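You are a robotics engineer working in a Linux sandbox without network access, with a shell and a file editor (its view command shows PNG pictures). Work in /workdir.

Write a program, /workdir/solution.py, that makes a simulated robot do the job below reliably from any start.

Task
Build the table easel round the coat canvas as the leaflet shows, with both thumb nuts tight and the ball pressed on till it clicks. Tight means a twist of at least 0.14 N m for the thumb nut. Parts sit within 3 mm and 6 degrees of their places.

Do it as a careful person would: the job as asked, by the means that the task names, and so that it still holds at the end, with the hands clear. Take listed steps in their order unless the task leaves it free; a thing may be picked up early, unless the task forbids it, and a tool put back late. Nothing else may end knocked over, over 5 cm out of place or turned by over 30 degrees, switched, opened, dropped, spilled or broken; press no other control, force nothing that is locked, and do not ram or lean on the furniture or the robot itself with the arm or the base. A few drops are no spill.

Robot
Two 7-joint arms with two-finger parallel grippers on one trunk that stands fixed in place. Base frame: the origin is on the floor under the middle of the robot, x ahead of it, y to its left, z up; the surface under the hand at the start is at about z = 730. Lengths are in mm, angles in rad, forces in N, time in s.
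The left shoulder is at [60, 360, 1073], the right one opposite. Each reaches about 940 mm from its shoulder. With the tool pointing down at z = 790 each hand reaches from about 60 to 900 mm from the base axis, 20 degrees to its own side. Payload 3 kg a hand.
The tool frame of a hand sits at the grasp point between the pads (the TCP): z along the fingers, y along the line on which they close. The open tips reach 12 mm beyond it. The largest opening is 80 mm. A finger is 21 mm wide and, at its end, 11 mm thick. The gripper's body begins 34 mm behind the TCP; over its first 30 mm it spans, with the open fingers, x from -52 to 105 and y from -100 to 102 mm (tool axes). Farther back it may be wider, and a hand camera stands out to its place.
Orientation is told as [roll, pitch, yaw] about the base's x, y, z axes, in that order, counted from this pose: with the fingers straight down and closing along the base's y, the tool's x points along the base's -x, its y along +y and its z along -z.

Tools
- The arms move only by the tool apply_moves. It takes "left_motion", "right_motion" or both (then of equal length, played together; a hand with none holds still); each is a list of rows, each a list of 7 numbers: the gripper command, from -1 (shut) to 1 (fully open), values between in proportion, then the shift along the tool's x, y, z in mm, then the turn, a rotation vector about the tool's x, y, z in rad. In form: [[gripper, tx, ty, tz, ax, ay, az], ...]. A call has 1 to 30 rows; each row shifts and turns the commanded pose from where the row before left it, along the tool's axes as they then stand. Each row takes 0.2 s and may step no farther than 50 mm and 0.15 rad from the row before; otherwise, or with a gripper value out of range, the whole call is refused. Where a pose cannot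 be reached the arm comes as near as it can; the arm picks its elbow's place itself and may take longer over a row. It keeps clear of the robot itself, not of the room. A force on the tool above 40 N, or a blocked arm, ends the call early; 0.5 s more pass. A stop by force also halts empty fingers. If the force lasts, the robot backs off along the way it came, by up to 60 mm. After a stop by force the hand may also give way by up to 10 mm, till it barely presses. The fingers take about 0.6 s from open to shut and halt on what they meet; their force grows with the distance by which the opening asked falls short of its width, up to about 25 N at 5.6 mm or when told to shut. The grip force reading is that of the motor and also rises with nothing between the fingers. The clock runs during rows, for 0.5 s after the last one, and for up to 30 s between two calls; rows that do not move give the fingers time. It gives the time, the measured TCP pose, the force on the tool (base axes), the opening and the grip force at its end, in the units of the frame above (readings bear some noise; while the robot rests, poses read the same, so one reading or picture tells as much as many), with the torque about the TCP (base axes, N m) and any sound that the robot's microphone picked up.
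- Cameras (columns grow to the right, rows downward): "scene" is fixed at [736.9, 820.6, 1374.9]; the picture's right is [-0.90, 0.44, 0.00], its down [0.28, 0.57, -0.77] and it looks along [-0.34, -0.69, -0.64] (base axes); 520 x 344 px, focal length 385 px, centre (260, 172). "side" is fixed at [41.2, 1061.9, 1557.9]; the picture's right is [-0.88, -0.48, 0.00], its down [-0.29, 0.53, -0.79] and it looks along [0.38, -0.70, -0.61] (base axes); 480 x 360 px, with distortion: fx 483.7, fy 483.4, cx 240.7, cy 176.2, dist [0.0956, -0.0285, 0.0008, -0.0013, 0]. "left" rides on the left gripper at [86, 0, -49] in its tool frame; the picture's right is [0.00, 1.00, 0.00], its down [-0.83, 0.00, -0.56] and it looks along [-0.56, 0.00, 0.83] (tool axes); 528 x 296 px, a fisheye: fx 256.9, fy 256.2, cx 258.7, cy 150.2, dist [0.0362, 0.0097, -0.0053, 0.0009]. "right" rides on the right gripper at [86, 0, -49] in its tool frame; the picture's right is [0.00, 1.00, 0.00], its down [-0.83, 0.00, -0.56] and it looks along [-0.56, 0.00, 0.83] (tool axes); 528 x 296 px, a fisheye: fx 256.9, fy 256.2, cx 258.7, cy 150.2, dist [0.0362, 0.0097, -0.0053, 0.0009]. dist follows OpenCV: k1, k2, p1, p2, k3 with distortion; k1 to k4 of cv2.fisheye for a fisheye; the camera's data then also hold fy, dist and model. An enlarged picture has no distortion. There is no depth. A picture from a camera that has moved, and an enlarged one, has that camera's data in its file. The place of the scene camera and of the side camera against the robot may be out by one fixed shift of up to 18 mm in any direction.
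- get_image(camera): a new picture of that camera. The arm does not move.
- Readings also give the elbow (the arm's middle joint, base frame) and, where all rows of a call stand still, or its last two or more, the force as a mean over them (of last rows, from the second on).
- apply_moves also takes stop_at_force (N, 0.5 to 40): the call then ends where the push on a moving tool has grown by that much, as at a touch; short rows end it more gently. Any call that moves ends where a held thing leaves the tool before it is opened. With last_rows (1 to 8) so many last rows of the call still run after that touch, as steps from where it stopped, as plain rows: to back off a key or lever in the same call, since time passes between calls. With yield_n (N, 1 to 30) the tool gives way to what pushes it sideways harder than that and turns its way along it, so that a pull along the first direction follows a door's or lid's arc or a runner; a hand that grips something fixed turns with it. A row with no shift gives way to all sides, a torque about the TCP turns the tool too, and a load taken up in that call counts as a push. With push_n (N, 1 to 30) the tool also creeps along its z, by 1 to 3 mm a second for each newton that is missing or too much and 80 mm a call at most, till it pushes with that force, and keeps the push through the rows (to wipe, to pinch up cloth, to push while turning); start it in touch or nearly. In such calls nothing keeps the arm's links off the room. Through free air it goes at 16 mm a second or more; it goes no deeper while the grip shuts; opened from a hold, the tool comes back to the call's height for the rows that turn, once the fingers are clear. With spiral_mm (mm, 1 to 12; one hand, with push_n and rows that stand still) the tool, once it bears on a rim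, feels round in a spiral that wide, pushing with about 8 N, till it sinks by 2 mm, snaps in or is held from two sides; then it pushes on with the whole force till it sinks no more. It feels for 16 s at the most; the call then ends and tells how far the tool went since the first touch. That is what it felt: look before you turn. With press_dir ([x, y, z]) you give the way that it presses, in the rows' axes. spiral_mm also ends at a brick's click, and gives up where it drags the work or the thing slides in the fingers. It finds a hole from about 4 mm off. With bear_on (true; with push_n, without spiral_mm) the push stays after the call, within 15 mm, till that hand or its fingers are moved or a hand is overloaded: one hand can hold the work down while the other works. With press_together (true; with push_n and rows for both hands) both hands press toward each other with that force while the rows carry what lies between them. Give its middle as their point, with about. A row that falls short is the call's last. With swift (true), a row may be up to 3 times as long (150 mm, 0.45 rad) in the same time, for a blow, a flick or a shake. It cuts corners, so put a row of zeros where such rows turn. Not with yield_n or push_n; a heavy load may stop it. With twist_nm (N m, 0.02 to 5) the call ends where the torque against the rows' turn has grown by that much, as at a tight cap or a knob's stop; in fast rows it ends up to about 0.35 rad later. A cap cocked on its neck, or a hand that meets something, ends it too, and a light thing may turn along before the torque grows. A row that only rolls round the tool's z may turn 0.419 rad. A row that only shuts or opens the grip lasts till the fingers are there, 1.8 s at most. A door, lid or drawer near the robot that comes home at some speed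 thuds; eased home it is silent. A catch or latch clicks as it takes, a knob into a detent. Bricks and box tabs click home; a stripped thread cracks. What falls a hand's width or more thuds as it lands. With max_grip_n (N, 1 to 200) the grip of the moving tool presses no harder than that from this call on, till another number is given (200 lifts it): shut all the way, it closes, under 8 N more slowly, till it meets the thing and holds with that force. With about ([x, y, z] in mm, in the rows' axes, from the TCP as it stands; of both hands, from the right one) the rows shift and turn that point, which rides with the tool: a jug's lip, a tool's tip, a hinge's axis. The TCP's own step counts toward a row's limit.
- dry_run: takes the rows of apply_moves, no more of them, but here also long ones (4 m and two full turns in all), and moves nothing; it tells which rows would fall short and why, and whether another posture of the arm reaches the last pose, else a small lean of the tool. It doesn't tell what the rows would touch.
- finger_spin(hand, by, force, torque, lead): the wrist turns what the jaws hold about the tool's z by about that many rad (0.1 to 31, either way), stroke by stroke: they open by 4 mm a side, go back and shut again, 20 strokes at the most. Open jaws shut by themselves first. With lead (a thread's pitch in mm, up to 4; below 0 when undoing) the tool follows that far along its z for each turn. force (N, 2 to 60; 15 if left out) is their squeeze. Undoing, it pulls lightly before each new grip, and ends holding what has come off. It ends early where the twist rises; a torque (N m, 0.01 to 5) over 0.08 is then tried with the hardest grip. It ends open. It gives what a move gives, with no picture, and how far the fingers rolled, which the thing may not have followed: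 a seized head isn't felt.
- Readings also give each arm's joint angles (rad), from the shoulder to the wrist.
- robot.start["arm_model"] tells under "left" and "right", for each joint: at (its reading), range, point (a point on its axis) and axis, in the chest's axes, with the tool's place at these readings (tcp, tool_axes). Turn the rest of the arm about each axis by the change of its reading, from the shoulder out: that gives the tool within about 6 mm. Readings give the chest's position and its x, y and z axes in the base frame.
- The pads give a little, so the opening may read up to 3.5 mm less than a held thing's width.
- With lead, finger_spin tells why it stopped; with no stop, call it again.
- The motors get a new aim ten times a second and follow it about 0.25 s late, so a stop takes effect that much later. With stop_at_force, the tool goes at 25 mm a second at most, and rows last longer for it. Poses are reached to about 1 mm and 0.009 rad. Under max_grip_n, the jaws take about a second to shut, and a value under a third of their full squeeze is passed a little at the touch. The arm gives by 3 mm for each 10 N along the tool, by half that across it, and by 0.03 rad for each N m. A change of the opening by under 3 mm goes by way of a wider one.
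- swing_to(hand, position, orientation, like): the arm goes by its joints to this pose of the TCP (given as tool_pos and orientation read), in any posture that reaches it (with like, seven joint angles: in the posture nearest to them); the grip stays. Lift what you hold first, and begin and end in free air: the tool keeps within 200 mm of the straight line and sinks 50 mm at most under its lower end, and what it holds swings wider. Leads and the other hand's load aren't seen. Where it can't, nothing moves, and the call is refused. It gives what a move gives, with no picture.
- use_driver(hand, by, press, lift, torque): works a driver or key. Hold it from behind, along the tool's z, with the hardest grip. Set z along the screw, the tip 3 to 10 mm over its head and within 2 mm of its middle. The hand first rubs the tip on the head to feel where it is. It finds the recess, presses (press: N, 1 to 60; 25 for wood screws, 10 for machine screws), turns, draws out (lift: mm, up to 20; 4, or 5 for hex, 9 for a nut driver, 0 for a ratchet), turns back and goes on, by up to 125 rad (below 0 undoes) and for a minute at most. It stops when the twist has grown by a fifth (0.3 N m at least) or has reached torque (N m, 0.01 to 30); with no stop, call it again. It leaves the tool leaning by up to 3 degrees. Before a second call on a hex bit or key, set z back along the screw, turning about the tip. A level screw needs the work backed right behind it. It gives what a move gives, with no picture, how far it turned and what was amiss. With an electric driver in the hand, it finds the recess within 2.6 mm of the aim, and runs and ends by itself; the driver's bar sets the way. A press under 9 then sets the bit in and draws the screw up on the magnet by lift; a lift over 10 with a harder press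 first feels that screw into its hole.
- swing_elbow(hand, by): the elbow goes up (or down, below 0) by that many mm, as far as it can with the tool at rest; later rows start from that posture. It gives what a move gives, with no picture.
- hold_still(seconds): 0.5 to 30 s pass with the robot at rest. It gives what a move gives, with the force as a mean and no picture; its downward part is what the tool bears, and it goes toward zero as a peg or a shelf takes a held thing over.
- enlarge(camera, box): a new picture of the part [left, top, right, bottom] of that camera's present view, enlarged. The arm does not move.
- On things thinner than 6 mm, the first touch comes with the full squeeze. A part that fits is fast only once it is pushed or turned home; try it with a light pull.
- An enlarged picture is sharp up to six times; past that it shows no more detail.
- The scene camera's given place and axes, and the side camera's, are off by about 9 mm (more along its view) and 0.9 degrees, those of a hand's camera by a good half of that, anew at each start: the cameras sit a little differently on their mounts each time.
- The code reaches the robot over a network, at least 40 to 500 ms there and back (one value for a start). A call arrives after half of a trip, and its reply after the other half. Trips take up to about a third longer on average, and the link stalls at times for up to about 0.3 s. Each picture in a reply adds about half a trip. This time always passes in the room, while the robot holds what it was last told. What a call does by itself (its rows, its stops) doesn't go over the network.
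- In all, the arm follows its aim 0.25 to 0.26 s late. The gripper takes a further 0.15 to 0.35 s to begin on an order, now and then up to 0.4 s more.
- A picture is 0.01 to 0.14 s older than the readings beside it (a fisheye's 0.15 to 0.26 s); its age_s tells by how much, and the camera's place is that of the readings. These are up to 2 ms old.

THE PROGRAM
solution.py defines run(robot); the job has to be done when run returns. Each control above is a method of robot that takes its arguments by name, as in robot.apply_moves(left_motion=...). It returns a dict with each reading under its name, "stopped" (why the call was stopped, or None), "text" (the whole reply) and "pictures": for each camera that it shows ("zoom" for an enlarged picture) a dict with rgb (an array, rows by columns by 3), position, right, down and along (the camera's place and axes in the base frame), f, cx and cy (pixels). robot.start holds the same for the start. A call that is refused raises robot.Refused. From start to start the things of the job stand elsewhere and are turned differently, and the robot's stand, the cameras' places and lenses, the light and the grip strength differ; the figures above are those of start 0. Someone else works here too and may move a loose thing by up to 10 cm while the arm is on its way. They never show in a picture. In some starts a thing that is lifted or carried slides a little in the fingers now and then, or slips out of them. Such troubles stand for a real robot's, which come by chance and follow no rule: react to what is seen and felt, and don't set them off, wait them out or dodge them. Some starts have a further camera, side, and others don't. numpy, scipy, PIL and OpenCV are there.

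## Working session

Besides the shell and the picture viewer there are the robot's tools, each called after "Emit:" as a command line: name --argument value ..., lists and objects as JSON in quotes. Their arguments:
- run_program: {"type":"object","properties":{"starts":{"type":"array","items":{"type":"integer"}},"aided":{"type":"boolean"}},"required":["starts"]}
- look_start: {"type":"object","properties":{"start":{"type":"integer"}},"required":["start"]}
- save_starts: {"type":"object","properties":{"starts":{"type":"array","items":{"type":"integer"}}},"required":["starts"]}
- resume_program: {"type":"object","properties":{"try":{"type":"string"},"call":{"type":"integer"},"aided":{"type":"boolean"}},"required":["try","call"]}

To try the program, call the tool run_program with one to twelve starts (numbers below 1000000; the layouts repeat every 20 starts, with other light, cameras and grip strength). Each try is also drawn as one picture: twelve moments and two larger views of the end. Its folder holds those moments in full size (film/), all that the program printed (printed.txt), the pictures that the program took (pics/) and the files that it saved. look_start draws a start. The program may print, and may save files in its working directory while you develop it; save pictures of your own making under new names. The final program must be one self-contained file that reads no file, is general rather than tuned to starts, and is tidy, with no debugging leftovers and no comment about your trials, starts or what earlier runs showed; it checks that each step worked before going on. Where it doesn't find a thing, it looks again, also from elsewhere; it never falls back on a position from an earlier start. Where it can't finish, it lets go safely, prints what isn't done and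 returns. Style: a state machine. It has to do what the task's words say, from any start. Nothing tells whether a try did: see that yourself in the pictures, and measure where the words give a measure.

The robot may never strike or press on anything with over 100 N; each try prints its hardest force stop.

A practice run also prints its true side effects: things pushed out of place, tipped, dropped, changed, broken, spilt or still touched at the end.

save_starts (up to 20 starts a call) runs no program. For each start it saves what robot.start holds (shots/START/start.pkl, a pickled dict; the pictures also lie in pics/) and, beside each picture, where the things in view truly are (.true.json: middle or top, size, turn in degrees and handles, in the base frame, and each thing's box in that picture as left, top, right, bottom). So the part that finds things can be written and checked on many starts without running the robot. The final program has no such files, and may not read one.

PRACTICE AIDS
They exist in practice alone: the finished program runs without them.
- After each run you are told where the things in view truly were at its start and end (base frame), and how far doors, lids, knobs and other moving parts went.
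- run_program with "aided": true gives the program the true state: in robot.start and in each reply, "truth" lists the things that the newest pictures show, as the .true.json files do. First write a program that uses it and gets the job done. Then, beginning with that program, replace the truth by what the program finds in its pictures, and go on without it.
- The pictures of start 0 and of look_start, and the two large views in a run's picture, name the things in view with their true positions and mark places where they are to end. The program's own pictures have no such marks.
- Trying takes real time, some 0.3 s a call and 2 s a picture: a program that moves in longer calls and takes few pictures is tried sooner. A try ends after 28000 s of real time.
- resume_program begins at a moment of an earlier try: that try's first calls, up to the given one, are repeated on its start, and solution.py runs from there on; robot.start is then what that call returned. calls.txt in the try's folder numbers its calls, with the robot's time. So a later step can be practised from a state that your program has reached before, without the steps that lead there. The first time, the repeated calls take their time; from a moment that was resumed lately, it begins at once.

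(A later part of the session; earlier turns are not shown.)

```bash
cd /workdir; cat src/g_scout.py src/j_handling.py
```

```text
# ---------------------------------------------------------------------------
# Looking about with the hands' cameras
# ---------------------------------------------------------------------------

LOOSE = ('upright', 'upright', 'peg', 'peg', 'ledge', 'rail', 'nut', 'nut', 'mast', 'clamp', 'ball',
         'drawer', 'pot', 'brush')
CANVAS_STAND = frame((130, -275, 0))                   # on the mat
# Where the cameras stand over the mat, for each hand.
STATIONS = (((-240, 170), (-10, 170), (-130, -40)), ((-240, -300), (-10, -310), (-130, -140)))
# The views that tell how a camera sits on its hand: azimuth, elevation, distance.
ROUND_THE_BOX = ((-60, 50, 270), (-75, 30, 180), (0, 30, 270), (0, 55, 160), (75, 30, 180), (60, 50, 270), (0, 84, 270))


def direction(azimuth, elevation):
    """From a thing toward a viewer; azimuth 0 is the robot's side of it (degrees)."""
    a, e = azimuth * DEG, elevation * DEG
    return np.array([-np.cos(a) * np.cos(e), np.sin(a) * np.cos(e), np.sin(e)])


def outline_points(thing):
    return apply(thing.pose, thing.shape.cloud[::1 + len(thing.shape.cloud) // 40])


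class Scout:
    """Finds the things on the table and keeps their poses up to date."""

    def __init__(self, rig, world):
        self.rig, self.world = rig, world
        self.box = None
        self.sweeps = 0

    def take_turn(self, arm):
        """Send the other arm out of the way."""
        park(self.world, self.rig.other(arm))
        return arm

    def nearer_arm(self, point):
        return min(self.rig.arms, key=lambda arm: np.linalg.norm(arm.chain.points[1] - point))

    def first_look(self):
        """Find the mat from high up."""
        world, views = self.world, []
        for arm in self.rig.arms:
            arm.move(shifted(arm.pose, 60 * Z), pace=20)
        for ahead, aside in ((400, 260), (500, 340), (300, 200)):
            for arm in self.rig.arms[::-1]:
                travel(world, arm, frame((ahead, 0, TABLE_HEIGHT + 500) + aside * arm.outward, TOOL_DOWN)
                       @ turn(0.1 * Y))
            for arm, y in itertools.product(self.rig.arms, (-260, 260)):
                views.append(arm.picture(arm.pose[:3, 3] * (1, 1, 0) + (220, y, TABLE_HEIGHT), 900))
            pose = find_mat(views)
            if pose is not None:
                world.mat = world.add('mat', pose)
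                world.add('room', pose)
                return views
        raise Trouble('the work mat is not in sight')

    def sweep(self):
        """Pictures of the whole table, from other places each time."""
        views, phase = [], 2.4 * self.sweeps
        stray = 70 * min(self.sweeps, 1) * np.array([np.cos(phase), np.sin(phase)])
        self.sweeps += 1
        for arm, stations in zip(self.rig.arms, STATIONS):
            self.take_turn(arm)
            for station in stations:
                pose = frame(apply(self.world.mat.pose, (*(station + stray), 400)) + 86 * X, TOOL_DOWN) @ turn(0.12 * Y)
                inward = unit((arm.chain.points[1] - pose[:3, 3]) * (1, 1, 0))
                choices = [shifted(pose, d * inward) for d in range(0, 400, 15)]
                pose = choices[np.argmin(np.maximum(arm.chain.solve(np.array(choices))[1], 1.0))]
                if try_travel(self.world, arm, pose):
                    views += [arm.picture(pose[:3, 3] + (50, y, -400), 470) for y in (-170, 170)]
        return views

    def by_camera(self, views):
        return [[view for view in views if view.camera is arm.camera] for arm in self.rig.arms]

    def line_up_cameras(self, views):
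        """A first guess of how the cameras sit: each is shifted till both show the mat in one place."""
        poses = [find_mat(own) if own else None for own in self.by_camera(views)]
        if all(pose is not None for pose in poses):
            mat = self.world.mat.pose = between(*poses, 0.5)
            for own, pose in zip(self.by_camera(views), poses):
                own[0].camera.offset = own[0].camera.offset @ frame((mat - pose)[:3, 3] @ own[0].pose[:3, :3])
                for view in own:
                    view.correct()

    def table_area(self):
        return apply(self.world.mat.pose, (70, -110, 0)), (300, 560)

    def find_prints(self, views):
        """Set out the room, the leaflet and the canvas anew round the mat; tells whether they were seen."""
        world, mat = self.world, self.world.mat.pose
        canvas = find_canvas(views, mat @ CANVAS_STAND, 0.5)
        if canvas is None:
            return False
        world.things = [thing for thing in world.things if thing.kind not in ('room', 'leaflet', 'canvas')]
        world.add('room', mat)
        world.add('leaflet', find_print('leaflet', views, mat @ frame((240, 0, -MAT_THICKNESS)), (72, 150, 21))[1])
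        world.add('canvas', canvas)
        return True

    def views_from(self, arm, stations, things, size):
        """Pictures of some things, from as near as the hand gets to each azimuth, elevation and distance."""
        points, views = np.vstack([outline_points(thing) for thing in things]), []
        self.take_turn(arm)
        for azimuth, elevation, distance in stations:
            wish = direction(azimuth, elevation)
            if go_and_see(self.world, arm, points, distance,
                          lambda directions: 3 * np.linalg.norm(directions - wish, axis=1), things):
                views.append(arm.picture((points.min(0) + points.max(0)) / 2, size))
        return views

    def survey(self):
        """Find everything, and calibrate the cameras on it."""
        world = self.world
        for arm in self.rig.arms:
            arm.camera = Camera()
        first, views = self.first_look(), []
        for _ in range(3):
            views += self.sweep()
            self.line_up_cameras(views)
            calibrate([world.mat], views, (16, 12, 10, 8, 6, 4, 3, 2))
            for view in first:
                view.correct()
            found = self.find_prints(views + first) and find_parts(
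                world, ['box'], views + first, world.screens(), *self.table_area())
            note('fixed', p6(world.mat.pose), found and len(found), len(views))  # dev
            if found:
                break
            snap('fixed', views + first, [(SHAPES['mat'], world.mat.pose)])  # dev
        else:
            raise Trouble('the box or the canvas is not in sight')
        self.box = world.add('box', level(found[0][1]))
        for arm in self.rig.arms[::-1]:
            views += self.views_from(arm, ROUND_THE_BOX, [self.box], 290)
        calibrate([world.mat, self.box], views, (10, 8, 6, 5, 4, 3, 3, 2, 2, 1.5))
        shares = [agreement(self.box.shape, self.box.pose, own, within=0.7)[0] for own in self.by_camera(views)]
        note('calibrated', tuple(shares))  # dev
        if min(shares) < 0.75 - 0.04 * self.sweeps:
            raise Trouble('the two cameras do not agree about the box')
        self.find_prints(views)
        self.add_found(views, *self.table_area())
        sturdy = [part for part in world.loose() if MATERIAL.get(part.kind) == 'beech']
        calibrate([world.mat, self.box, *sturdy], views, (3, 2, 2, 1.5, 1, 1))
        self.search_blind_spots(views)

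    def missing(self):
        return list((Counter(LOOSE) - Counter(thing.kind for thing in self.world.things)).elements())

    def add_found(self, views, middle, half):
        """Add the missing parts that the views show in a rectangle; those found make the rest easier to tell."""
        found = True
        while found and self.missing():
            found = find_parts(self.world, self.missing(), views, self.world.screens(), middle, half)
            for kind, pose in found:
                self.world.add(kind, pose)

    def search_blind_spots(self, views):
        """While parts are missing, look at the places that the views show worst."""
        world, (middle, half) = self.world, self.table_area()
        spots = middle + [(x, y, 0) for x in range(-half[0], half[0], 20) for y in range(-half[1], half[1], 20)]
        reach = np.min([np.linalg.norm(spots - arm.chain.points[1], axis=1) for arm in self.rig.arms], 0)
        spots = spots[world.on_table(spots) & (reach < 900)] + 6 * Z
        spots = spots[~screened(middle + 1e5 * Z, spots, self.world.screens())]
        shown = np.linalg.norm(spots - self.box.centre, axis=1) / 400
        for _ in range(4):
            if not self.missing():
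                return
            for view in views:
                seen = view.contains(view.project(spots), 10) & ~view.hidden(spots, self.world.screens())
                shown += seen * unit(view.eye - spots)[:, 2] ** 2
            patch = np.linalg.norm(spots - spots[shown.argmin()], axis=1) < 80
            shown[patch] += 1.5
            views = self.look_round(spots[patch], 300, 260)
            self.add_found(views, spots[patch].mean(0), (130, 130))

    def look_round(self, points, size, distance, but=()):
        """Two pictures of some points, from well separated directions if the hand gets there."""
        views, middle = [], points.mean(0)
        arm = self.take_turn(self.nearer_arm(middle))

        def dislike(directions):
            cost = 0.4 * np.abs(directions[:, 2] - (0.9 if views else 0.62))
            return cost + sum(5 * np.maximum(directions @ unit(view.eye - middle) - 0.62, 0) for view in views)

        for _ in range(2):
            if go_and_see(self.world, arm, points, distance, dislike, but, elevations=(84, 68, 54, 41)):
                views.append(arm.picture(middle, size))
        return views

    def inspect(self, part):
        """Look closely at a loose part and renew its pose; gives the views, or None if it is gone."""
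        radius = part.shape.radius
        views = self.look_round(outline_points(part), 2 * radius + 50, max(170, 2.6 * radius), [part])
        others = self.world.screens(part)
        if part.kind == 'canvas':
            share, pose = find_print('canvas', views, self.world.stood(part.pose), (6, 6, 3), others)
            found = [('canvas', pose)] * bool(share > 0.6)
        else:
            kinds = ['peg', 'nut'] if MATERIAL[part.kind] == 'brass' else [part.kind]
            found = [(kind, lay_flat(self.world, kind, pose, views, others)) for kind, pose in
                     find_parts(self.world, kinds, views, others, part.centre, (radius + 30,) * 2, part)]
        if not found:
            return None
        before = part.centre
        part.kind, part.pose = found[0]
        for near in self.world.loose():
            if 0 < np.linalg.norm(near.centre - part.centre) < radius + near.shape.radius + 30:
                near.pose = fit(near.shape, near.pose, views, (3, 2, 1.5, 1), (1.5, 1.5, 0.3, 0.003, 0.003, 0.02),
                                self.world.screens(near))
        return views if np.linalg.norm(part.centre - before) < 15 else self.inspect(part)

    def take_stock(self):
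        """Forget where the loose parts were, and find them all anew."""
        views = self.sweep()
        self.world.things = [thing for thing in self.world.things if thing.built_in or thing.kind == 'canvas']
        self.add_found(views, *self.table_area())
        self.search_blind_spots(views)

    def look_for(self, part):
        """Forget where a part was, and search round that place."""
        if part.kind == 'canvas':
            return self.look_for_canvas(part)
        self.world.things.remove(part)
        middle = np.r_[part.centre[:2], self.world.floor(part.centre)]
        patch = middle + [(x, y, 10) for x in range(-90, 91, 45) for y in range(-90, 91, 45)]
        self.add_found(self.look_round(patch, 420, 330), middle, (190, 190))

    def look_for_canvas(self, canvas):
        """Search from the front for the canvas standing upright, round its last place and round its stand."""
        for place in (self.world.stood(canvas.pose), self.world.mat.pose @ CANVAS_STAND):
            canvas.pose = place
            views = self.views_from(self.nearer_arm(canvas.centre), ((-35, 35, 380), (35, 35, 380)), [canvas], 430)
            snap('canvas', views, [(canvas.shape, place)])  # dev
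            pose = find_canvas(views, place, 0.6, self.world.screens(canvas))
            if pose is not None:
                canvas.pose = self.world.stood(pose)
                return

    def find_box(self):
        """The box's pose, searched for round its last place."""
        middle = self.box.pose[:3, 3]
        patch = middle + [(x, y, 30) for x in (-130, 0, 130) for y in (-130, 0, 130)]
        views = self.look_round(patch, 560, 420, self.world.standing())
        others = [(part.shape, part.pose) for part in self.world.loose()]
        for _, pose in find_parts(self.world, ['box'], views, others, middle, (220, 220), self.box):
            return level(shifted(pose, (middle[2] - pose[2, 3]) * Z))
        raise Trouble('the box is not in sight')

    def find(self, kind, near):
        """A loose part of a kind, freshly seen, with the views of it."""
        swept = False
        for _ in range(6):
            parts = [part for part in self.world.loose() if part.kind == kind]
            if parts:
                part = min(parts, key=lambda part: np.linalg.norm(part.centre - near))
                views = self.inspect(part)
                if not views:
                    self.look_for(part)
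                elif part.kind == kind:
                    return part, views
            elif not swept:
                swept = True
                self.take_stock()
        raise Trouble(f'no {kind} is in sight')
# ---------------------------------------------------------------------------
# Taking hold, fitting in and letting go
# ---------------------------------------------------------------------------

HOPS = 16                  # how often a part is tried at a hole before it is looked at again
DIP = 3.5                  # a part has found its hole once it is this far in
CANT = 7.0                 # how much higher the second hole of the ledge or the rail is held than the first
GIVE = 0.15                # of the arm, mm for each N across the tool
NOISE = np.repeat([0.85, 0.035], 3)                    # of a change in the force and the torque
FULL_GRIP = 200.0
TIPS = {'drawer': 118.5 * X}                           # the end that goes in first, if not the origin
SHARP = ('ledge', 'clamp')                             # no chamfer leads these onto their posts


def come_up(arm, tool):
    """Bring the open fingers straight up to a pose round a part."""
    if (arm.feel(tool @ frame(-12 * Z), 5) or arm.feel(tool, 5, pace=2.5)) and gap(arm.pose, tool)[0] > 3.5:
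        raise Trouble('the fingers met something on their way')


def shut_on(arm, width, force=FULL_GRIP, slack=0.0):
    arm.set_opening(0, max_grip_n=force)
    if abs(arm.opening + 1 - width + slack / 2) > (3.5 if width > 6 else 2.8) + slack / 2:
        raise Trouble(f'the fingers shut to {arm.opening:.0f} mm on a part that is {width:.0f} mm wide')


def grasp(arm, part, tool, grip):
    come_up(arm, tool)
    shut_on(arm, grip.width, slack=grip.slack)
    note('closed', arm.opening, grip.width, p6(inv(tool) @ arm.pose), arm.force)  # dev
    arm.held, arm.width = part, grip.width - grip.slack
    arm.grasp = grip.pose @ frame(apply(inv(tool), arm.pose[:3, 3]) * (1, 0, 1))


def back_out(world, arm):
    """Draw the hand straight back till it is clear, or as far as the arm reaches."""
    space = Space(world, arm)
    poses = np.array([arm.aim @ frame(-distance * Z) for distance in (20, 40, STROKE, 80, 100, 120, 140)])
    poses = poses[:max(np.cumprod(arm.chain.solve(poses, arm.q)[1] < 5).sum(), 1)]
    arm.move(next((pose for pose in poses[2:] if space.hand(pose, arm.opening) > 15), poses[:3][-1]))


def release(world, arm, opening):
    arm.held = None
    arm.set_opening(opening)
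    note('released', arm.force, arm.opening)  # dev
    back_out(world, arm)


def get_clear(world, arm):
    """Open an idle hand that has shut on something, and take it away from what it is close to."""
    if arm.grip == -1 and arm.opening > 2:
        arm.set_opening(arm.opening + 10)
    space = Space(world, arm)
    if min(space.hand(arm.pose, arm.opening), space.height(arm.pose, arm.opening) - 15) < 12:
        back_out(world, arm)


class Insertion:
    """Feeds a held part into its place with a light touch. Each further attempt searches more widely."""

    def __init__(self, arm, easel, step, attempt):
        self.arm, self.easel, self.step, self.part = arm, easel, step, arm.held
        self.axis, self.entry = unit(step.way[0]), np.linalg.norm(step.way[0])
        self.across = swing(Z, self.axis)[:, :2]
        self.spread = 0.3 + 0.1 * min(attempt, 4)
        self.aside = np.zeros(3)                           # from where the pictures put the hole
        self.point = TIPS.get(step.kind, np.zeros(3))      # the point of the part that is being fed
        self.pivot = None                                  # the hole that is on its upright already
        self.sag = np.eye(4)                               # the steady miss of the arm's smallest moves
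        self.unloaded = None                               # force and torque just before the hole

    def straight(self, distance):
        return self.easel.place(self.step, distance * self.axis)

    def canted(self, name, distance, other):
        """The part with one hole over the named upright at a distance, and the second hole at another."""
        hole = PLACES[name][1, 3] * Y
        over = apply(self.easel.place_on(name, self.step), hole + distance * self.axis)
        cant = turn((distance - other) / (2 * hole[1]) * X)
        return frame(over, self.straight(distance)[:3, :3]) @ cant @ frame(-hole)

    def tool(self, pose):
        yaw = 0 if self.pivot is None else self.aside[0] / (self.pivot - self.point)[1]
        return pose @ frame(self.point + self.aside, rot(yaw * Z)) @ frame(-self.point) @ self.arm.grasp

    def miss(self):
        return self.easel.miss(self.step, self.part, self.point)

    def load(self):
        return np.r_[self.arm.force, self.arm.moment]

    def bearing(self):
        """How surely the point that is being fed bears on something, in units of the readings' noise."""
        back, lever = self.straight(0)[:3, :3] @ self.axis, apply(self.part.pose, self.point) - self.arm.pose[:3, 3]
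        return unit(np.r_[back, np.cross(lever / 1000, back)] / NOISE) @ ((self.load() - self.unloaded) / NOISE)

    def approach(self, way):
        """Go by the way's outer points to just before the hole."""
        for pose in way:
            if self.arm.feel(self.tool(pose), 4, pace=2.5) and self.miss()[0] > self.entry + DIP + 2:
                raise Trouble(f'the {self.step.name} met something on its way in')
            self.arm.trim()
        self.unloaded = self.load()

    def dip(self, pose_at, rim):
        """Ease the part just past the level of the rim; tells whether it met nothing, and else lifts it again."""
        arm, above = self.arm, self.tool(pose_at(rim + 1.5))
        arm.ease(above @ inv(self.sag))
        self.sag, self.unloaded = between(self.sag, inv(arm.aim) @ arm.pose, 0.6), self.load()
        arm.ease(self.tool(pose_at(rim - 2)) @ inv(self.sag))
        note('  dip', self.bearing(), self.miss(), 'aside', self.aside, 'load', self.load() - self.unloaded, 'sag', p6(self.sag))  # dev
        if self.bearing() < 3.2:
            return True
        arm.ease(above @ inv(self.sag))
        return False

    def find_hole(self, pose_at):
        """Try the part at one spot after another, in a widening spiral, till it goes a little way in."""
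        arm, rim, middle = self.arm, self.entry, self.aside
        for hop in range(HOPS):
            self.aside = middle + self.spread * np.sqrt(hop) * self.across @ (np.cos(2.4 * hop), np.sin(2.4 * hop))
            if (hop or self.step.kind in SHARP) and not self.dip(pose_at, rim):
                continue
            stopped = arm.feel(self.tool(pose_at(self.entry - DIP)), FITS[self.step.kind].seek, 0.5)
            note('  caught' if stopped else '  entered', hop, self.miss(), self.bearing())  # dev
            if self.pivot is not None and self.bearing() > 5:
                raise Trouble(f'the {self.step.name} has caught on the second upright')
            if not stopped or self.miss()[0] < self.entry - 1.7:
                return
            rim = self.miss()[0]
            arm.ease(self.tool(pose_at(rim + 1.5)))
        raise Trouble(f'the {self.step.name} does not find its way in')

    def enter(self):
        """Find the way into the hole, or onto one upright and then the other."""
        step, before = self.step, self.entry + DIP
        way = [self.easel.place(step, offset) for offset in step.way[:0:-1]]
        if len(step.on) == 1:
            self.approach([*way, self.straight(before)])
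            self.find_hole(self.straight)
            self.aside = 0.7 * self.miss()[1]
            return
        near, far = sorted(step.on, key=lambda name: abs(PLACES[name][1, 3] - self.arm.grasp[1, 3]))
        for name, pose_at in ((near, lambda distance: self.canted(near, distance, distance + CANT)),
                              (far, lambda distance: self.canted(far, distance, self.entry - DIP))):
            self.point = PLACES[name][1, 3] * Y
            self.approach([*way * (name == near), pose_at(before)])
            self.find_hole(pose_at)
            self.pivot, self.aside = self.point, self.aside / 2
        self.pivot, self.point = None, np.zeros(3)

    def feed(self, goal, pace):
        """Advance till the part is that short of its place; where it binds, it gives way and is tried again."""
        arm, kind = self.arm, self.step.kind
        for _ in range(HOPS // 2):
            stopped, depth = arm.feel(self.tool(self.straight(goal)), FITS[kind].push, pace), self.miss()[0]
            push = self.straight(0)[:3, :3].T @ arm.force
            note('  bound' if stopped else '  fed', self.miss(), 'aside', self.aside, 'F', push, 'M', arm.moment)  # dev
            if not stopped or depth < max(goal, 0) + 1.8:
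                return
            self.aside = self.aside + GIVE * self.across @ self.across.T @ push - 0.4 * X * (kind == 'clamp')
            arm.move(self.tool(self.straight(depth + 1.5)), pace=2)
        raise Trouble(f'the {self.step.name} binds on its way in')

    def drive(self, goal):
        """Go on from just inside the hole; slowly at the end."""
        if self.step.kind == 'clamp':                      # draw the loose mast forward, so the lip clears the canvas
            self.easel.parts['mast'].pose = self.easel.place(NAMED['mast']) @ turn(-DEG * Y)
        for short, pace in ((max(goal, 4), 3 if self.entry > 25 else 1.2), (goal, 0.7)):
            if self.miss()[0] > short + 2.5:
                self.feed(short, pace)

    def press(self):
        """Go on till the part bears with its whole push, wherever that is."""
        self.arm.feel(self.tool(self.straight(-14)), FITS[self.step.kind].push, pace=0.7)
        note('  pressed', self.miss(), self.straight(0)[:3, :3].T @ self.arm.force)  # dev


# ---------------------------------------------------------------------------
# Turning a thumb nut
# ---------------------------------------------------------------------------

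NUT_WIDTH, NUT_LEAD = 23.4, 1.0
NUT_TWIST = 0.21           # N m; a good margin over what counts as tight
NUT_TOUCH = 0.09           # the twist that tells of the seat
LIGHT_GRIP = 10.0          # the fingers slip at this grip before the box would turn


def plan_stroke(world, rig, nut, seat):
    """The best run of tool poses clockwise round a nut, and the option that it begins with.

    The tool leans as far as the arm's reach calls for, and still turns about the thread.
    """
    berth, best = Berth(world, rig, nut, [seat, seat @ frame(2 * Z)], (9,)), (HOPELESS, None, None)
    turns = symmetries('nut')[::-1]
    for arm, lean in itertools.product(rig.arms, np.arange(-32, 33, 8) * DEG):
        height = 3 + FINGER_TIP * np.cos(lean) + FINGER_HALF * abs(np.sin(lean))
        holds = turns @ tool_frame(height * Z, rot(lean * Y) @ -Z, Y)
        costs, postures, _ = berth.strains(arm, holds)
        for i in np.flatnonzero(costs < 5):
            costs[i] += berth.rate(holds[i], NUT_WIDTH)[0] + HOPELESS * (berth.space.links(postures[i], arm) < 20)
        for first, count in itertools.product(range(len(turns)), range(4, 14)):
            run = np.arange(first, first + count) % len(turns)
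            cost = costs[run].max() + 10 / count + 2 * abs(lean)
            if cost < best[0] and np.abs(np.diff(postures[run], axis=0)).max() < 0.7:
                rises = NUT_LEAD / len(turns) * np.arange(count)[::-1]
                stroke = [seat @ frame(rise * Z) @ hold for rise, hold in zip(rises, holds[run])]
                best = cost, stroke, Option(cost, arm, None, stroke[0], NUT_WIDTH + 9, posture=postures[first])
    if not best[1]:
        raise Trouble('the fingers cannot get at the thumb nut')
    return best[1:]


def turn_once(arm, stroke, pace, grip, twist):
    """Grip a nut, turn it along some poses, and come back open; tells whether a twist ended the turn."""
    opening = 40 * (arm.grip + 1)
    shut_on(arm, NUT_WIDTH, grip)
    before = arm.force, arm.moment  # dev
    stopped = arm.follow(stroke[1:], pace, twist_nm=twist)
    note('  stroke', stopped, gap(stroke[0], arm.pose), 'F', before[0], arm.force, 'M', before[1], arm.moment, arm.opening)  # dev
    arm.set_opening(opening)
    arm.move(*stroke[np.argmin([gap(pose, arm.pose)[1] for pose in stroke])::-1], pace=18)
    if stopped and 'twist' not in stopped and 'torque' not in stopped:
        raise Trouble(f'the turn of the thumb nut was stopped: {stopped}')
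    return bool(stopped)


def screw_down(arm, stroke, height):
    """Turn a nut, that is about that high over its seat, down its thread; tells whether it got tight."""
    for _ in range(int((height + 2) / NUT_LEAD * 24 / (len(stroke) - 1)) + 1):
        if turn_once(arm, stroke, 18, LIGHT_GRIP, NUT_TOUCH):
            if any(turn_once(arm, stroke[:4], 3.8, FULL_GRIP, NUT_TWIST) for _ in range(3)):
                return True
    return False


def unscrew(arm, stroke, turns):
    arm.move(*stroke, pace=18)
    for _ in range(int(turns * 24 / (len(stroke) - 1)) + 1):
        turn_once(arm, stroke[::-1], 10, FULL_GRIP, 2 * NUT_TWIST)
    arm.move(*stroke[::-1], pace=18)
```

```bash
cd /workdir; cat src/f_search.py; cat dev/fake.py
```

```text
# ---------------------------------------------------------------------------
# Finding things: by colour and outline first, then by their edges
# ---------------------------------------------------------------------------

MATERIAL = {'box': 'walnut', 'upright': 'beech', 'ledge': 'beech', 'rail': 'beech', 'mast': 'beech',
            'drawer': 'beech', 'clamp': 'walnut', 'ball': 'walnut', 'peg': 'brass', 'nut': 'brass',
            'pot': 'blue', 'brush': 'red'}
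# Hue range (degrees in the plane of log red/green and log green/blue) and least saturation.
HUES = {'beech': (28, 78, 0.09), 'walnut': (2, 52, 0.10), 'brass': (60, 135, 0.17), 'blue': (195, 275, 0.13),
        'red': (-25, 60, 0.15)}
MAT_TINT = np.array([-0.30, 0.03, -0.78])      # the mat against the table: two hues and brightness
# The directions, in its own axes, that may point up when a part lies about.
RESTS = {'box': [Z], 'upright': [Y], 'ledge': [Z, -Z, X, -X], 'rail': [Z, -Z, X], 'mast': [X, Y],
         'drawer': [Z, -Z, Y, -Y], 'clamp': [Z - 0.14 * X, 0.15 * X - Z, X, -X, Y, -Y],
         'ball': [Z, -Z, X, X + Z, X - Z], 'peg': [Z, -Z, X], 'nut': [Z, -Z, X, X + Z],
         'pot': [Z, -Z, X, 2 * Z + X], 'brush': [Z]}
ROUND = {'peg': Z, 'nut': Z, 'ball': Z, 'pot': Z, 'brush': Y}


def ramp(values, low, high):
    return np.clip((values - low) / (high - low), 0, 1)


def tints(view):
    log = np.log(cv2.GaussianBlur(view.rgb.astype(np.float32), (0, 0), 0.8) + 6)
    return np.dstack([log[..., 0] - log[..., 1], log[..., 1] - log[..., 2], log.mean(2)])


def pixel_grid(view, step=1):
    return np.dstack(np.meshgrid(*[np.arange(0, n, step) for n in view.size])).astype(float)


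def paint(view, mask, shape, pose, corner=(0, 0)):
    """Mark a shape's outline in a mask whose first pixel is the view's pixel `corner`."""
    for vertices in shape.solids:
        world = apply(pose, vertices)
        if ((world - view.eye) @ view.pose[:3, 2] > 2).any():
            pixels = np.clip(view.project(world) - corner, -2e4, 2e4)
            cv2.fillConvexPoly(mask, cv2.convexHull(np.round(8 * pixels).astype(np.int32)), 1, shift=3)
    return mask


class Colours:
    """How much each pixel of a view looks like each material, where it may show a loose part."""

    def __init__(self, world, view, known):
        self.view = view
        ground = view.at_height(pixel_grid(view, 4), world.mat.pose[2, 3] - MAT_THICKNESS)
        table = world.on_table(ground) & ((ground - view.eye) @ view.pose[:3, 2] > 0)
        self.free = cv2.resize(table.astype(np.uint8), tuple(view.size), interpolation=cv2.INTER_NEAREST)
        for shape, pose in (*view.screens, *known):
            self.set_aside(shape, pose)
        tint = tints(view)
        on_mat = world.floor(ground) > ground[..., 2] + 1
        glare = view.rgb[..., 0] > 250
        whites = (tint[::4, ::4] - on_mat[..., None] * MAT_TINT)[(self.free > glare)[::4, ::4]]
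        white = np.median(whites, 0) if len(whites) > 50 else np.array([0.15, 0.12, 5.1])
        for width in (0.15, 0.08, 0.05, 0.05):
            weight = np.exp(-0.5 * (((whites - white) / (width, width, 0.5)) ** 2).sum(1))
            white = (weight @ whites + 1e-3 * white) / (weight.sum() + 1e-3)
        tint -= white
        hue, depth = np.arctan2(tint[..., 1], tint[..., 0]) / DEG, np.hypot(tint[..., 0], tint[..., 1])
        self.like = {}                     # from 0 to 255
        for material, (low, high, least) in HUES.items():
            off = np.abs(hue - (low + high) / 2)
            likely = ramp(np.minimum(off, np.abs(360 - off)) - (high - low) / 2, 6, -6) * ramp(depth / least, 0.6, 1.4)
            if material == 'walnut':
                likely *= ramp(tint[..., 2], 0.0, -0.25)
            self.like[material] = (255 * likely).astype(np.uint8)
        # In glare the hue is lost. Beech is then what is yellowish or lies on the mat; white on the table tells nothing.
        on_mat = cv2.resize(cv2.erode(on_mat.astype(np.uint8), None), tuple(view.size), interpolation=cv2.INTER_NEAREST)
        pale = glare & ((tint[..., 1] > 0.07) | (on_mat > 0))
        self.like['beech'][pale] = 255
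        self.free[(view.rgb[..., 1] > 250) & ~pale] = 0

    def set_aside(self, shape, pose):
        taken = paint(self.view, np.zeros_like(self.free), shape, pose)
        self.free &= 1 - cv2.dilate(taken, np.ones((5, 5), np.uint8))

    def cover(self, kind, pose):
        """Area and colour share (mm^2) within a part's outline, and in a band round it."""
        view, shape = self.view, SHAPES[kind]
        scale = view.scale(apply(pose, shape.centre))
        band, pixels = int(max(3, 4 * scale)), view.project(apply(pose, shape.vertices))
        low = np.clip(pixels.min(0) - band - 2, 0, view.size).astype(int)
        high = np.clip(pixels.max(0) + band + 3, 0, view.size).astype(int)
        if (high <= low).any():
            return np.zeros(4)
        window = np.s_[low[1]:high[1], low[0]:high[0]]
        free, likely = self.free[window] > 0, self.like[MATERIAL[kind]][window] / 255
        if kind in ('drawer', 'box'):
            likely = np.maximum(likely, self.like['brass'][window] / 255)
        outside = 1 - paint(view, np.zeros(free.shape, np.uint8), shape, pose, low)
        away = cv2.distanceTransform(outside, cv2.DIST_L2, 3)
        inside, round_it = free & (away == 0), free & (away > 1.1) & (away <= band + 1)
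        return np.array([inside.sum(), likely[inside].sum(), round_it.sum(), likely[round_it].sum()]) / scale ** 2


def colour_match(kind, pose, colours):
    """Near 1 where the part's colour fills its outline and ends there."""
    area, filled, band, spilt = sum(c.cover(kind, pose) for c in colours)
    return filled / (area + 30) - spilt / (band + 30)


def plan_view(colours, material, points):
    """How much the material shows at a sheet of points, over all views."""
    total, weights = 0, 0.05
    for c in colours:
        pixels = c.view.project_sheet(points)
        steep = unit(c.view.eye - points[::4, ::4])[..., 2].astype(np.float32)
        weight = sample(c.free, pixels) * c.view.contains(pixels) * cv2.resize(steep ** 4, points.shape[1::-1])
        total, weights = total + weight * sample(c.like[material], pixels) / 255, weights + weight
    return (total / weights).astype(np.float32)


def grid_step(kind):
    return 4.0 if SHAPES[kind].radius > 45 else 2.5


@functools.lru_cache(maxsize=None)
def footprints(kind):
    """For each way a part can lie: its pose over its middle, that middle's height, and a template."""
    shape, step, found = SHAPES[kind], grid_step(kind), []
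    middle = shape.cloud.mean(0)
    half = int((shape.radius + 14) / step)
    lifts = (0, 8) if kind in ('upright', 'mast', 'brush') else (0,)      # these may lie on rests
    for rest, (up, lift) in enumerate(itertools.product(RESTS[kind], lifts)):
        upright = kind in ROUND and abs(unit(up) @ ROUND[kind]) > 0.99
        for yaw in np.linspace(0, 2 * np.pi, 1 if upright else 36 if shape.radius > 45 else 12, endpoint=False):
            pose = frame(R=rot(yaw * Z) @ swing(up, Z)) @ frame(-middle)
            mask = np.zeros((2 * half + 1,) * 2, np.uint8)
            for vertices in shape.solids:
                corners = np.round(8 * (apply(pose, vertices)[:, 1::-1] / step + half)).astype(np.int32)
                cv2.fillConvexPoly(mask, cv2.convexHull(corners), 1, shift=3)
            band = cv2.dilate(mask, np.ones((3, 3), np.uint8), iterations=int(8 / step)) - mask
            template = (mask / mask.sum() - band / band.sum()).astype(np.float32)
            found.append((rest, pose, lift - apply(pose, shape.vertices)[:, 2].min(), template))
    return found


def guesses(world, kind, colours, middle, half, places):
    """Likely poses of a part within a rectangle, in lists that share one place."""
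    axes = [np.arange(m - h, m + h, grid_step(kind)) for m, h in zip(middle, half)]
    ground = np.dstack([*np.meshgrid(*axes, indexing='ij'), np.zeros((len(axes[0]), len(axes[1])))])
    ground[..., 2] = cv2.dilate(world.floor(ground), np.ones((5, 5), np.uint8))
    sheets, peaks = {}, []
    for rest, pose, height, template in footprints(kind):
        lift = 4 * round(height / 4)
        if lift not in sheets:
            sheets[lift] = plan_view(colours, MATERIAL[kind], ground + lift * Z)
        scores = cv2.matchTemplate(np.pad(sheets[lift], len(template) // 2), template, cv2.TM_CCORR)
        for _ in range(places):
            i, j = np.unravel_index(scores.argmax(), scores.shape)
            peaks.append((scores[i, j], rest, shifted(pose, ground[i, j] + height * Z)))
            scores[max(i - 7, 0):i + 8, max(j - 7, 0):j + 8] = -1
    found, shape = [], SHAPES[kind]
    for score, rest, pose in sorted(peaks, key=lambda peak: -peak[0]):
        here = apply(pose, shape.centre)
        place = next((p for p in found if np.linalg.norm((p[0] - here)[:2]) < max(18, 0.4 * shape.radius)), None)
        if not place and len(found) < places and score > 0.25:
            found.append((here, score, [(rest, pose)]))
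        elif place and score > 0.65 * place[1]:
            alike = [other for r, other in place[2] if r == rest]
            if len(alike) < 4 and all(gap(other, pose)[1] > 1.0 for other in alike):
                place[2].append((rest, pose))
    return [[pose for _, pose in poses] for _, _, poses in found]


def best_views(views, point, count):
    """The views that show a point largest."""
    seen = [view for view in views if view.contains(view.project(point), 10) and not view.hidden(point[None])[0]]
    return sorted(seen, key=lambda view: -view.scale(point))[:count]


def turn_ball(pose, views):
    """The ball turned about its middle till its hole is where the views show a dark spot in a ring, if they do."""
    middle, count = apply(pose, BALL_MIDDLE * Z), 2000
    heights, spins, round_it = np.linspace(-1, 1, count), 2.39996 * np.arange(count), np.arange(8) * np.pi / 4
    outs = np.column_stack([np.sqrt(1 - heights ** 2) * np.cos(spins), np.sqrt(1 - heights ** 2) * np.sin(spins), heights])
    across = unit(np.cross(outs, (0.6, 0.8, 0.01)))
    ring = np.cos(round_it)[:, None] * across[:, None] + np.sin(round_it)[:, None] * np.cross(outs, across)[:, None]
    mouths, scores = middle + BALL_MIDDLE * outs, np.zeros(count)
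    for view in views:
        hole, collar = (sample(tints(view)[..., 2], view.project(mouths[:, None] + r * ring)) for r in (2.2, 5.6))
        seen = (outs @ unit(view.eye - middle) > 0.35) & view.contains(view.project(mouths)) & ~view.hidden(mouths + outs)
        scores += seen * (collar.min(1) - hole.max(1))
    note('hole', scores.max(), outs[scores.argmax()])  # dev
    if scores.max() < 0.5:
        return pose
    return nudge(pose, middle, np.r_[0, 0, 0, rotvec(swing(-pose[:3, 2], outs[scores.argmax()]))])


def lookalikes(kind, pose, views):
    """The pose, and others in which the part would show much the same outline."""
    shape = SHAPES[kind]
    if kind == 'ball':
        return [pose, turn_ball(pose, views)]
    middle = frame(np.median(shape.cloud, 0) if kind == 'drawer' else shape.cloud.mean(0))
    turns = [np.pi * X] if kind in ROUND else [np.pi * X, np.pi * Y, np.pi * Z]
    turns += [np.pi / 2 * Z, -np.pi / 2 * Z] * (kind in ('clamp', 'upright'))
    poses = [pose] + [pose @ middle @ turn(vector) @ inv(middle) for vector in turns]
    length = np.eye(3)[np.ptp(shape.vertices, axis=0).argmax()]
    return poses + [pose @ frame(d * length) for d in (-6, 6) if shape.radius > 45]


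def identify(world, kind, poses, colours, others):
    """Fit each guess of how a part lies; gives the best one's score and pose."""
    shape = SHAPES[kind]
    views = best_views([c.view for c in colours], apply(poses[0], shape.centre), 4)
    others = [(s, T) for s, T in others
              if any(screened(view.eye, apply(poses[0], shape.vertices), [(s, T)]).any() for view in views)]

    def rating(pose):
        share, count = agreement(shape, pose, views, others)
        lift = world.lift(shape, pose)
        return share + colour_match(kind, pose, colours) - 0.05 * max(-lift - 2, lift - 10, 0), share * count

    def ranked(poses, reaches):
        poses = [fit(shape, pose, views, reaches, (6, 6, 5, 0.2, 0.2, 0.25), others) for pose in poses]
        scores, supports = np.array([rating(pose) for pose in poses]).T
        return [(scores[i] / 2, poses[i]) for i in np.argsort(-scores - 0.6 * supports / (supports.max() + 1))]

    poses = [pose for _, pose in ranked(poses, (6, 4, 3, 2, 1.5))]
    poses = [pose for _, pose in ranked(lookalikes(kind, poses[0], views) + poses[1:3], (3, 2, 1.5, 1))]
    return ranked(poses[:2], (1.5, 1, 0.7, 0.7))[0]


def find_parts(world, kinds, views, known, middle, half, hint=None):
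    """Look for parts of the listed kinds within a rectangle; gives (kind, pose) of those found.

    known lists the solids that are accounted for; hint is a thing as it was last seen.
    Large parts are settled first.
    """
    known, found = list(known), []
    colours = [Colours(world, view, known) for view in views]
    for group in (('box',), ('drawer', 'ledge'), ('rail', 'upright'), ('mast', 'clamp', 'pot'),
                  ('brush',), ('nut', 'peg', 'ball')):
        wanted, rated = [kind for kind in kinds if kind in group], []
        for kind in set(wanted):
            places = 1 + sum(MATERIAL[other] == MATERIAL[kind] for other in wanted)
            starts = guesses(world, kind, colours, middle, half, places)
            if hint and hint.kind == kind:
                starts = [[hint.pose, *poses] for poses in starts[:1]] + starts[1:] or [[hint.pose]]
            for poses in starts:
                rated.append((*identify(world, kind, poses, colours, known), kind))
        for score, pose, kind in sorted(rated, key=lambda entry: -entry[0]):
            if kind in wanted and score > 0.5 and colour_match(kind, pose, colours) > 0.35:
                wanted.remove(kind)
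                found.append((kind, pose))
                known.append((SHAPES[kind], pose))
                for c in colours:
                    c.set_aside(SHAPES[kind], pose)
    return found


def lay_flat(world, kind, pose, views, others):
    """The nearest pose in which a part lies squarely on the table, if the pictures allow it; else its own."""
    shape, up = SHAPES[kind], pose[2, :3]
    rests = [*unit(RESTS[kind]), *np.eye(3), *-np.eye(3)]
    if kind in ROUND:
        rests = [ROUND[kind], -ROUND[kind], unit(up * (1 - ROUND[kind]))]
    rest = max(rests, key=lambda rest: rest @ up)
    if rest @ up < (0.85 if kind == 'ball' else 0.97):
        return pose
    flat = nudge(pose, apply(pose, shape.centre), np.r_[0, 0, 0, rotvec(swing(pose[:3, :3] @ rest, Z))])
    lift = world.lift(shape, flat)
    flat = fit(shape, shifted(flat, -lift * (lift < 4) * Z), views, (1.5, 1, 0.7),
               (3, 3, 0.2 if lift < 4 else 2, 0.001, 0.001, 0.1), others)
    shares = [agreement(shape, T, views, others, 0.8)[0] for T in (flat, pose)]
    note('lay flat', kind, np.degrees(np.arccos(min(rest @ up, 1))), lift, tuple(shares))  # dev
    return flat if shares[0] > shares[1] - 0.04 else pose


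def find_mat(views):
    """The pose of the one large green rectangle on the table, or None."""
    step = 6.0
    axes = np.arange(0, 1300, step), np.arange(-900, 900, step)
    ground = np.dstack([*np.meshgrid(*axes, indexing='ij'), np.full((len(axes[0]), len(axes[1])), TABLE_HEIGHT)])
    total, weights = 0, 0.01
    for view in views:
        pixels = view.project_sheet(ground)
        free = np.zeros(view.rgb.shape[:2], np.uint8)
        for shape, pose in view.screens:
            paint(view, free, shape, pose)
        weight = view.contains(pixels) * (1.0 - sample(free, pixels))
        tint = sample(tints(view), pixels)
        tint -= np.median(tint[weight > 0], 0)
        total, weights = total + weight * ramp(tint[..., 0], -0.12, -0.24) * (tint[..., 2] < 0), weights + weight
    green, best = (total / weights).astype(np.float32), (0.3, None)
    square = np.dstack(np.meshgrid(*[np.arange(-72, 73) * step] * 2, indexing='ij'))
    for yaw in np.arange(-88, 90, 2) * DEG:
        out = (np.abs(square @ rot(yaw * Z)[:2, :2]) - MAT_HALF).max(2)
        inner, outer = (out < 0) & (out > -25), (out > 0) & (out < 25)
        scores = cv2.filter2D(green, -1, (inner / inner.sum() - outer / outer.sum()).astype(np.float32))
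        if scores.max() > best[0]:
            place = ground[np.unravel_index(scores.argmax(), scores.shape)]
            best = scores.max(), frame(place + MAT_THICKNESS * Z, rot(yaw * Z))
    return best[1]


def face_points(x, *patches):
    """Points on an upright face, for patches given as (y values, z values)."""
    return np.array([(x, y, z) for ys, zs in patches for y in ys for z in zs], float)


# The dark and the blank places of the two printed things.
PRINTS = {
    'leaflet': (apply(PAGE, face_points(0, ((-148, -120, -92), (30, 55, 78)), ((142, 160, 178), (220,)),
                                        ((22, 40, 55), (32,)), ((40,), (55, 70)), ((-80,), (147,)))),
                apply(PAGE, face_points(0, ((-170, -70), (30, 55, 78)), ((142, 160, 178), (197, 250)),
                                        ((0, 80), (32, 70)), ((-108, -52), (147,))))),
    'canvas': (face_points(-8, ((-16, 0, 16), (25, 45, 62)), ((-9, 9), (92, 104))),
               face_points(-8, ((-43, 43), (25, 50, 75, 130)), ((-28, 28), (135,))))}


def find_print(kind, views, around, reach, others=()):
    """The pose of a printed thing that stands within reach (x, y, yaw) of a pose, and its edges' score."""
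    dark, blank = PRINTS[kind]
    signs = np.r_[np.full(len(dark), -1 / len(dark)), np.full(len(blank), 1 / len(blank))]
    shifts = np.array(list(itertools.product(*[np.arange(-r, r + 1, 6.0) for r in reach[:2]], [0])))
    lights = [cv2.GaussianBlur(tints(view)[..., 2], (0, 0), 2.0) for view in views]
    rated = []
    for yaw in np.arange(-reach[2], reach[2] + 1, 3) * DEG:
        points = apply(around, shifts[:, None] + np.vstack([dark, blank]) @ rot(yaw * Z).T)
        scores = 0
        for view, light in zip(views, lights):
            pixels = view.project_sheet(points)
            seen, values = view.contains(pixels), sample(light, pixels)
            mean = (values * seen).sum(1, keepdims=True) / (seen.sum(1, keepdims=True) + 1e-6)
            scores = scores + (np.clip(values - mean, -0.4, 0.4) * seen) @ signs
        rated.append((scores.max(), around @ frame(shifts[scores.argmax()], rot(yaw * Z))))
    shape, fitted = SHAPES[kind], []
    poses = [pose for _, pose in sorted(rated, key=lambda entry: -entry[0])[:3]]
    tries = [(pose, (8, 6, 4, 3, 2, 1.5, 1)) for pose in poses]
    tries += [(pose, (3, 2, 1.5, 1)) for pose in scan(shape, poses[0], slides(poses[0], Z, 18, 0.25), views, others)]
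    for pose, reaches in tries:
        pose = fit(shape, pose, views, reaches, (10, 10, 0.3, 0.002, 0.002, 0.1), others)
        fitted.append((agreement(shape, pose, views, others, 1.0)[0], pose))
    return max(fitted, key=lambda entry: entry[0])


def find_canvas(views, expected, least, others=()):
    """The pose of the canvas standing at or round the expected one, if that share of its edges is seen; or None."""
    share, pose = max((find_print('canvas', views, expected, reach, others) for reach in ((6, 6, 0), (126, 126, 45))),
                      key=lambda entry: entry[0])
    return pose if share > least else None
exec(open('/workdir/dev/lib.py').read())
class Fake:
    class Refused(Exception): pass
    def __init__(s): s.n=0
    def bind(s,b,pic):
        s.b=b; s.pic=pic; s.st={a.side:dict(T=a.pose.copy(),q=a.q.copy(),o=a.opening) for a in b.rig.arms}
    def reply(s):
        r={'stopped':None,'text':'clock: 1'}; s.n+=1
        for k,v in s.st.items():
            r.update({k+'_tool_pos':v['T'][:3,3],k+'_orientation':Rotation.from_matrix(v['T'][:3,:3]@TOOL_DOWN).as_euler('xyz'),k+'_joint angles':v['q'],k+'_ft_force':np.random.normal(0,.6,3),k+'_moment':np.random.normal(0,.025,3),k+'_opening':v['o']})
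        return r
    def arm(s,k): return s.b.rig.arms[SIDES.index(k)]
    def apply_moves(s,**k):
        for side in SIDES:
            for row in k.get(side+'_motion',()):
                v=s.st[side]; v['T']=v['T']@frame(row[1:4],rot(row[4:])); v['q']=s.arm(side).chain.solve(v['T'],v['q'])[0][0]
                if row[0]>-1: v['o']=40*(row[0]+1)
        return s.reply()
    def swing_to(s,hand,position,orientation,like):
        s.st[hand].update(T=frame(position,Rotation.from_euler('xyz',orientation).as_matrix()@TOOL_DOWN),q=np.array(like)); return s.reply()
    def hold_still(s,seconds): return s.reply()
    def enlarge(s,camera,box):
        C=s.st[camera]['T']@MOUNT
        return {'pictures':{'zoom':dict(rgb=s.pic,position=C[:3,3],right=C[:3,0],down=C[:3,1],along=C[:3,2],f=600,cx=264,cy=264)}}
def fake(run,pat):
    r=Fake(); b=_load(sorted(glob.glob(f'/workdir/runs/{run}*/ck/*{pat}*'))[0],r); r.bind(b,np.random.randint(100,110,(528,528,3)).astype(np.uint8))
    for k,v in dict(misses=0,doubted=None).items(): vars(b).setdefault(k,v)
    if not isinstance(b.doubts,Counter): b.doubts=Counter()
    b.rig.clicked=False
    for a in b.rig.arms: a.moment=np.zeros(3)
    return b
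```

```bash
cd /workdir; cat dev/lg.sh dev/seg.sh; ls runs/038_start79/ck | tail -30; grep -n "" runs/038_start79/log.txt | tail -80 | cut -c1-260
```

```text
#!/bin/bash
# lg.sh RUN [grep-pattern] [width]: compact log
f=/workdir/runs/$1/log.txt; [ -f $f ] || f=$(ls /workdir/runs/$1*/log.txt)
sed -e 's/array(//g; s/\])/]/g; s/np.float64//g; s/  */ /g; s/\[ /[/g; s/ \]/]/g; s/ cpu.*//; s/ [0-9]*s\]/]/; s/\b0\./\./g' $f | grep -E "${2:-.}" | cut -c1-${3:-230}
#!/bin/bash
# seg.sh RUN 'from regex' 'to regex' 'grep regex' [n] [width]
awk "/$2/{f=1} /$3/{if(f)exit} f" /workdir/runs/$1/log.txt | sed -e 's/array(//g; s/\])/]/g; s/np.float64//g; s/  */ /g; s/\[ /[/g; s/ \]/]/g; s/ cpu.*//; s/ [0-9]*s\]/]/; s/\b0\./\./g; s/\(\.[0-9][0-9]\)[0-9]*/\1/g' | grep -E "${4:-.}" | head -${5:-40} | cut -c1-${6:-180}
0212_right_peg_PUT_DOWN.pkl
0220_right_peg_FIND.pkl
0226_right_peg_PICK.pkl
0234_right_peg_RECOVER.pkl
0242_right_peg_FIND.pkl
0248_right_peg_PICK.pkl
0256_right_peg_CARRY.pkl
0256_right_peg_HAND_OVER.pkl
0281_right_peg_CARRY.pkl
0287_right_peg_CARRY.pkl
0287_right_peg_RECOVER.pkl
0291_right_peg_CARRY.pkl
0291_right_peg_RECOVER.pkl
0295_right_peg_CARRY.pkl
0295_right_peg_RECOVER.pkl
0299_right_peg_CARRY.pkl
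0299_right_peg_RECOVER.pkl
0303_right_peg_CARRY.pkl
0303_right_peg_RECOVER.pkl
0307_right_peg_CARRY.pkl
0307_right_peg_RECOVER.pkl
0311_right_peg_CARRY.pkl
0311_right_peg_RECOVER.pkl
0315_right_peg_CARRY.pkl
0315_right_peg_RECOVER.pkl
0319_right_peg_CARRY.pkl
0319_right_peg_RECOVER.pkl
0323_right_peg_GIVE_UP.pkl
0323_right_peg_RECOVER.pkl
0336_right_peg_DONE.pkl
103:[256 575s] == right_peg CARRY cpu 311 real 1359 mem 332
104:[256 575s] route hand_over 0.67 z [-0.34  0.   -0.94] x [ 0.94 -0.   -0.34] 24.7 0
105:[256 575s] == right_peg HAND_OVER cpu 328 real 1388 mem 332
106:[271 620s] in hand [-0.09 -0.12  0.33  0.18  0.61  0.07] 0.79
107:[277 634s] closed 11.3 12.7 [ 0.51  0.94 -0.77  0.19 -0.11 -0.15] [-1.8  0.4  0.1]
108:[278 636s] released [ 0.2 -0.2 -0.9] 17.1
109:[281 645s] == right_peg CARRY cpu 331 real 1434 mem 332
110:[281 645s] route direct 0.25 z [ 0.78  0.14 -0.61] x [ 0.62 -0.22  0.75] 22.7 0
111:[282 645s] REFUSED swing_to it found no way there; nothing moved
112:[284 648s] REFUSED swing_to it found no way there; nothing moved
113:[286 649s] REFUSED swing_to it found no way there; nothing moved
114:[287 651s] TROUBLE the left arm did not get there: it fell short
115:[287 651s] == right_peg RECOVER cpu 331 real 1437 mem 332
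116:[287 651s] == right_peg CARRY cpu 331 real 1437 mem 332
117:[287 651s] route direct 0.93 z [ 0.78 -0.12 -0.61] x [0.62 0.23 0.75] 22.7 0
118:[288 651s] REFUSED swing_to it found no way there; nothing moved
119:[289 651s] REFUSED swing_to it found no way there; nothing moved
120:[290 651s] REFUSED swing_to it found no way there; nothing moved
121:[291 654s] TROUBLE the left arm did not get there: it fell short
122:[291 654s] == right_peg RECOVER cpu 331 real 1440 mem 332
123:[291 654s] == right_peg CARRY cpu 331 real 1440 mem 332
124:[291 654s] route direct 1.45 z [ 0.78  0.14 -0.61] x [ 0.62 -0.22  0.75] 22.7 0
125:[292 654s] REFUSED swing_to it found no way there; nothing moved
126:[293 654s] REFUSED swing_to it found no way there; nothing moved
127:[294 654s] REFUSED swing_to it found no way there; nothing moved
128:[295 656s] TROUBLE the left arm did not get there: it fell short
129:[295 656s] == right_peg RECOVER cpu 331 real 1441 mem 332
130:[295 656s] == right_peg CARRY cpu 331 real 1441 mem 332
131:[295 656s] route direct 2.13 z [ 0.78 -0.12 -0.61] x [0.62 0.23 0.75] 22.7 0
132:[296 656s] REFUSED swing_to it found no way there; nothing moved
133:[297 656s] REFUSED swing_to it found no way there; nothing moved
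134:[298 656s] REFUSED swing_to it found no way there; nothing moved
135:[299 659s] TROUBLE the left arm did not get there: it fell short
136:[299 659s] == right_peg RECOVER cpu 332 real 1443 mem 332
137:[299 659s] == right_peg CARRY cpu 332 real 1443 mem 332
138:[299 659s] route direct 2.65 z [ 0.78  0.14 -0.61] x [ 0.62 -0.22  0.75] 22.7 0
139:[300 659s] REFUSED swing_to it found no way there; nothing moved
140:[301 659s] REFUSED swing_to it found no way there; nothing moved
141:[302 659s] REFUSED swing_to it found no way there; nothing moved
142:[303 662s] TROUBLE the left arm did not get there: it fell short
143:[303 662s] == right_peg RECOVER cpu 332 real 1446 mem 332
144:[303 662s] == right_peg CARRY cpu 332 real 1446 mem 332
145:[303 662s] route direct 3.33 z [ 0.78 -0.12 -0.61] x [0.62 0.23 0.75] 22.7 0
146:[304 662s] REFUSED swing_to it found no way there; nothing moved
147:[305 662s] REFUSED swing_to it found no way there; nothing moved
148:[306 662s] REFUSED swing_to it found no way there; nothing moved
149:[307 664s] TROUBLE the left arm did not get there: it fell short
150:[307 664s] == right_peg RECOVER cpu 332 real 1448 mem 332
151:[307 664s] == right_peg CARRY cpu 333 real 1448 mem 332
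152:[307 664s] route direct 3.85 z [ 0.78  0.14 -0.61] x [ 0.62 -0.22  0.75] 22.7 0
153:[308 664s] REFUSED swing_to it found no way there; nothing moved
154:[309 664s] REFUSED swing_to it found no way there; nothing moved
155:[310 664s] REFUSED swing_to it found no way there; nothing moved
156:[311 667s] TROUBLE the left arm did not get there: it fell short
157:[311 667s] == right_peg RECOVER cpu 333 real 1449 mem 332
158:[311 667s] == right_peg CARRY cpu 333 real 1449 mem 332
159:[311 667s] route direct 4.53 z [ 0.78 -0.12 -0.61] x [0.62 0.23 0.75] 22.7 0
160:[312 667s] REFUSED swing_to it found no way there; nothing moved
161:[313 667s] REFUSED swing_to it found no way there; nothing moved
162:[314 667s] REFUSED swing_to it found no way there; nothing moved
163:[315 686s] TROUBLE the left arm did not get there: it fell short
164:[315 686s] == right_peg RECOVER cpu 349 real 1477 mem 332
165:[315 686s] == right_peg CARRY cpu 349 real 1477 mem 332
166:[315 686s] route direct 5.05 z [ 0.78  0.14 -0.61] x [ 0.62 -0.22  0.75] 22.7 0
167:[316 686s] REFUSED swing_to it found no way there; nothing moved
168:[317 686s] REFUSED swing_to it found no way there; nothing moved
169:[318 686s] REFUSED swing_to it found no way there; nothing moved
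170:[319 704s] TROUBLE the left arm did not get there: it fell short
171:[319 704s] == right_peg RECOVER cpu 366 real 1508 mem 332
172:[319 704s] == right_peg CARRY cpu 366 real 1508 mem 332
173:[319 704s] route direct 5.73 z [ 0.78 -0.12 -0.61] x [0.62 0.23 0.75] 22.7 0
174:[320 704s] REFUSED swing_to it found no way there; nothing moved
175:[321 704s] REFUSED swing_to it found no way there; nothing moved
176:[322 704s] REFUSED swing_to it found no way there; nothing moved
177:[323 722s] TROUBLE the left arm did not get there: it fell short
178:[323 722s] == right_peg RECOVER cpu 381 real 1534 mem 332
179:[323 722s] == right_peg GIVE_UP cpu 381 real 1534 mem 332
180:[331 750s] put [-0.04 -0.11  0.02 -0.17  0.   -0.07]
181:[332 752s] released [-0.1  0.8  0. ] 28.6
182:[336 763s] == right_peg DONE cpu 386 real 1564 mem 332
```

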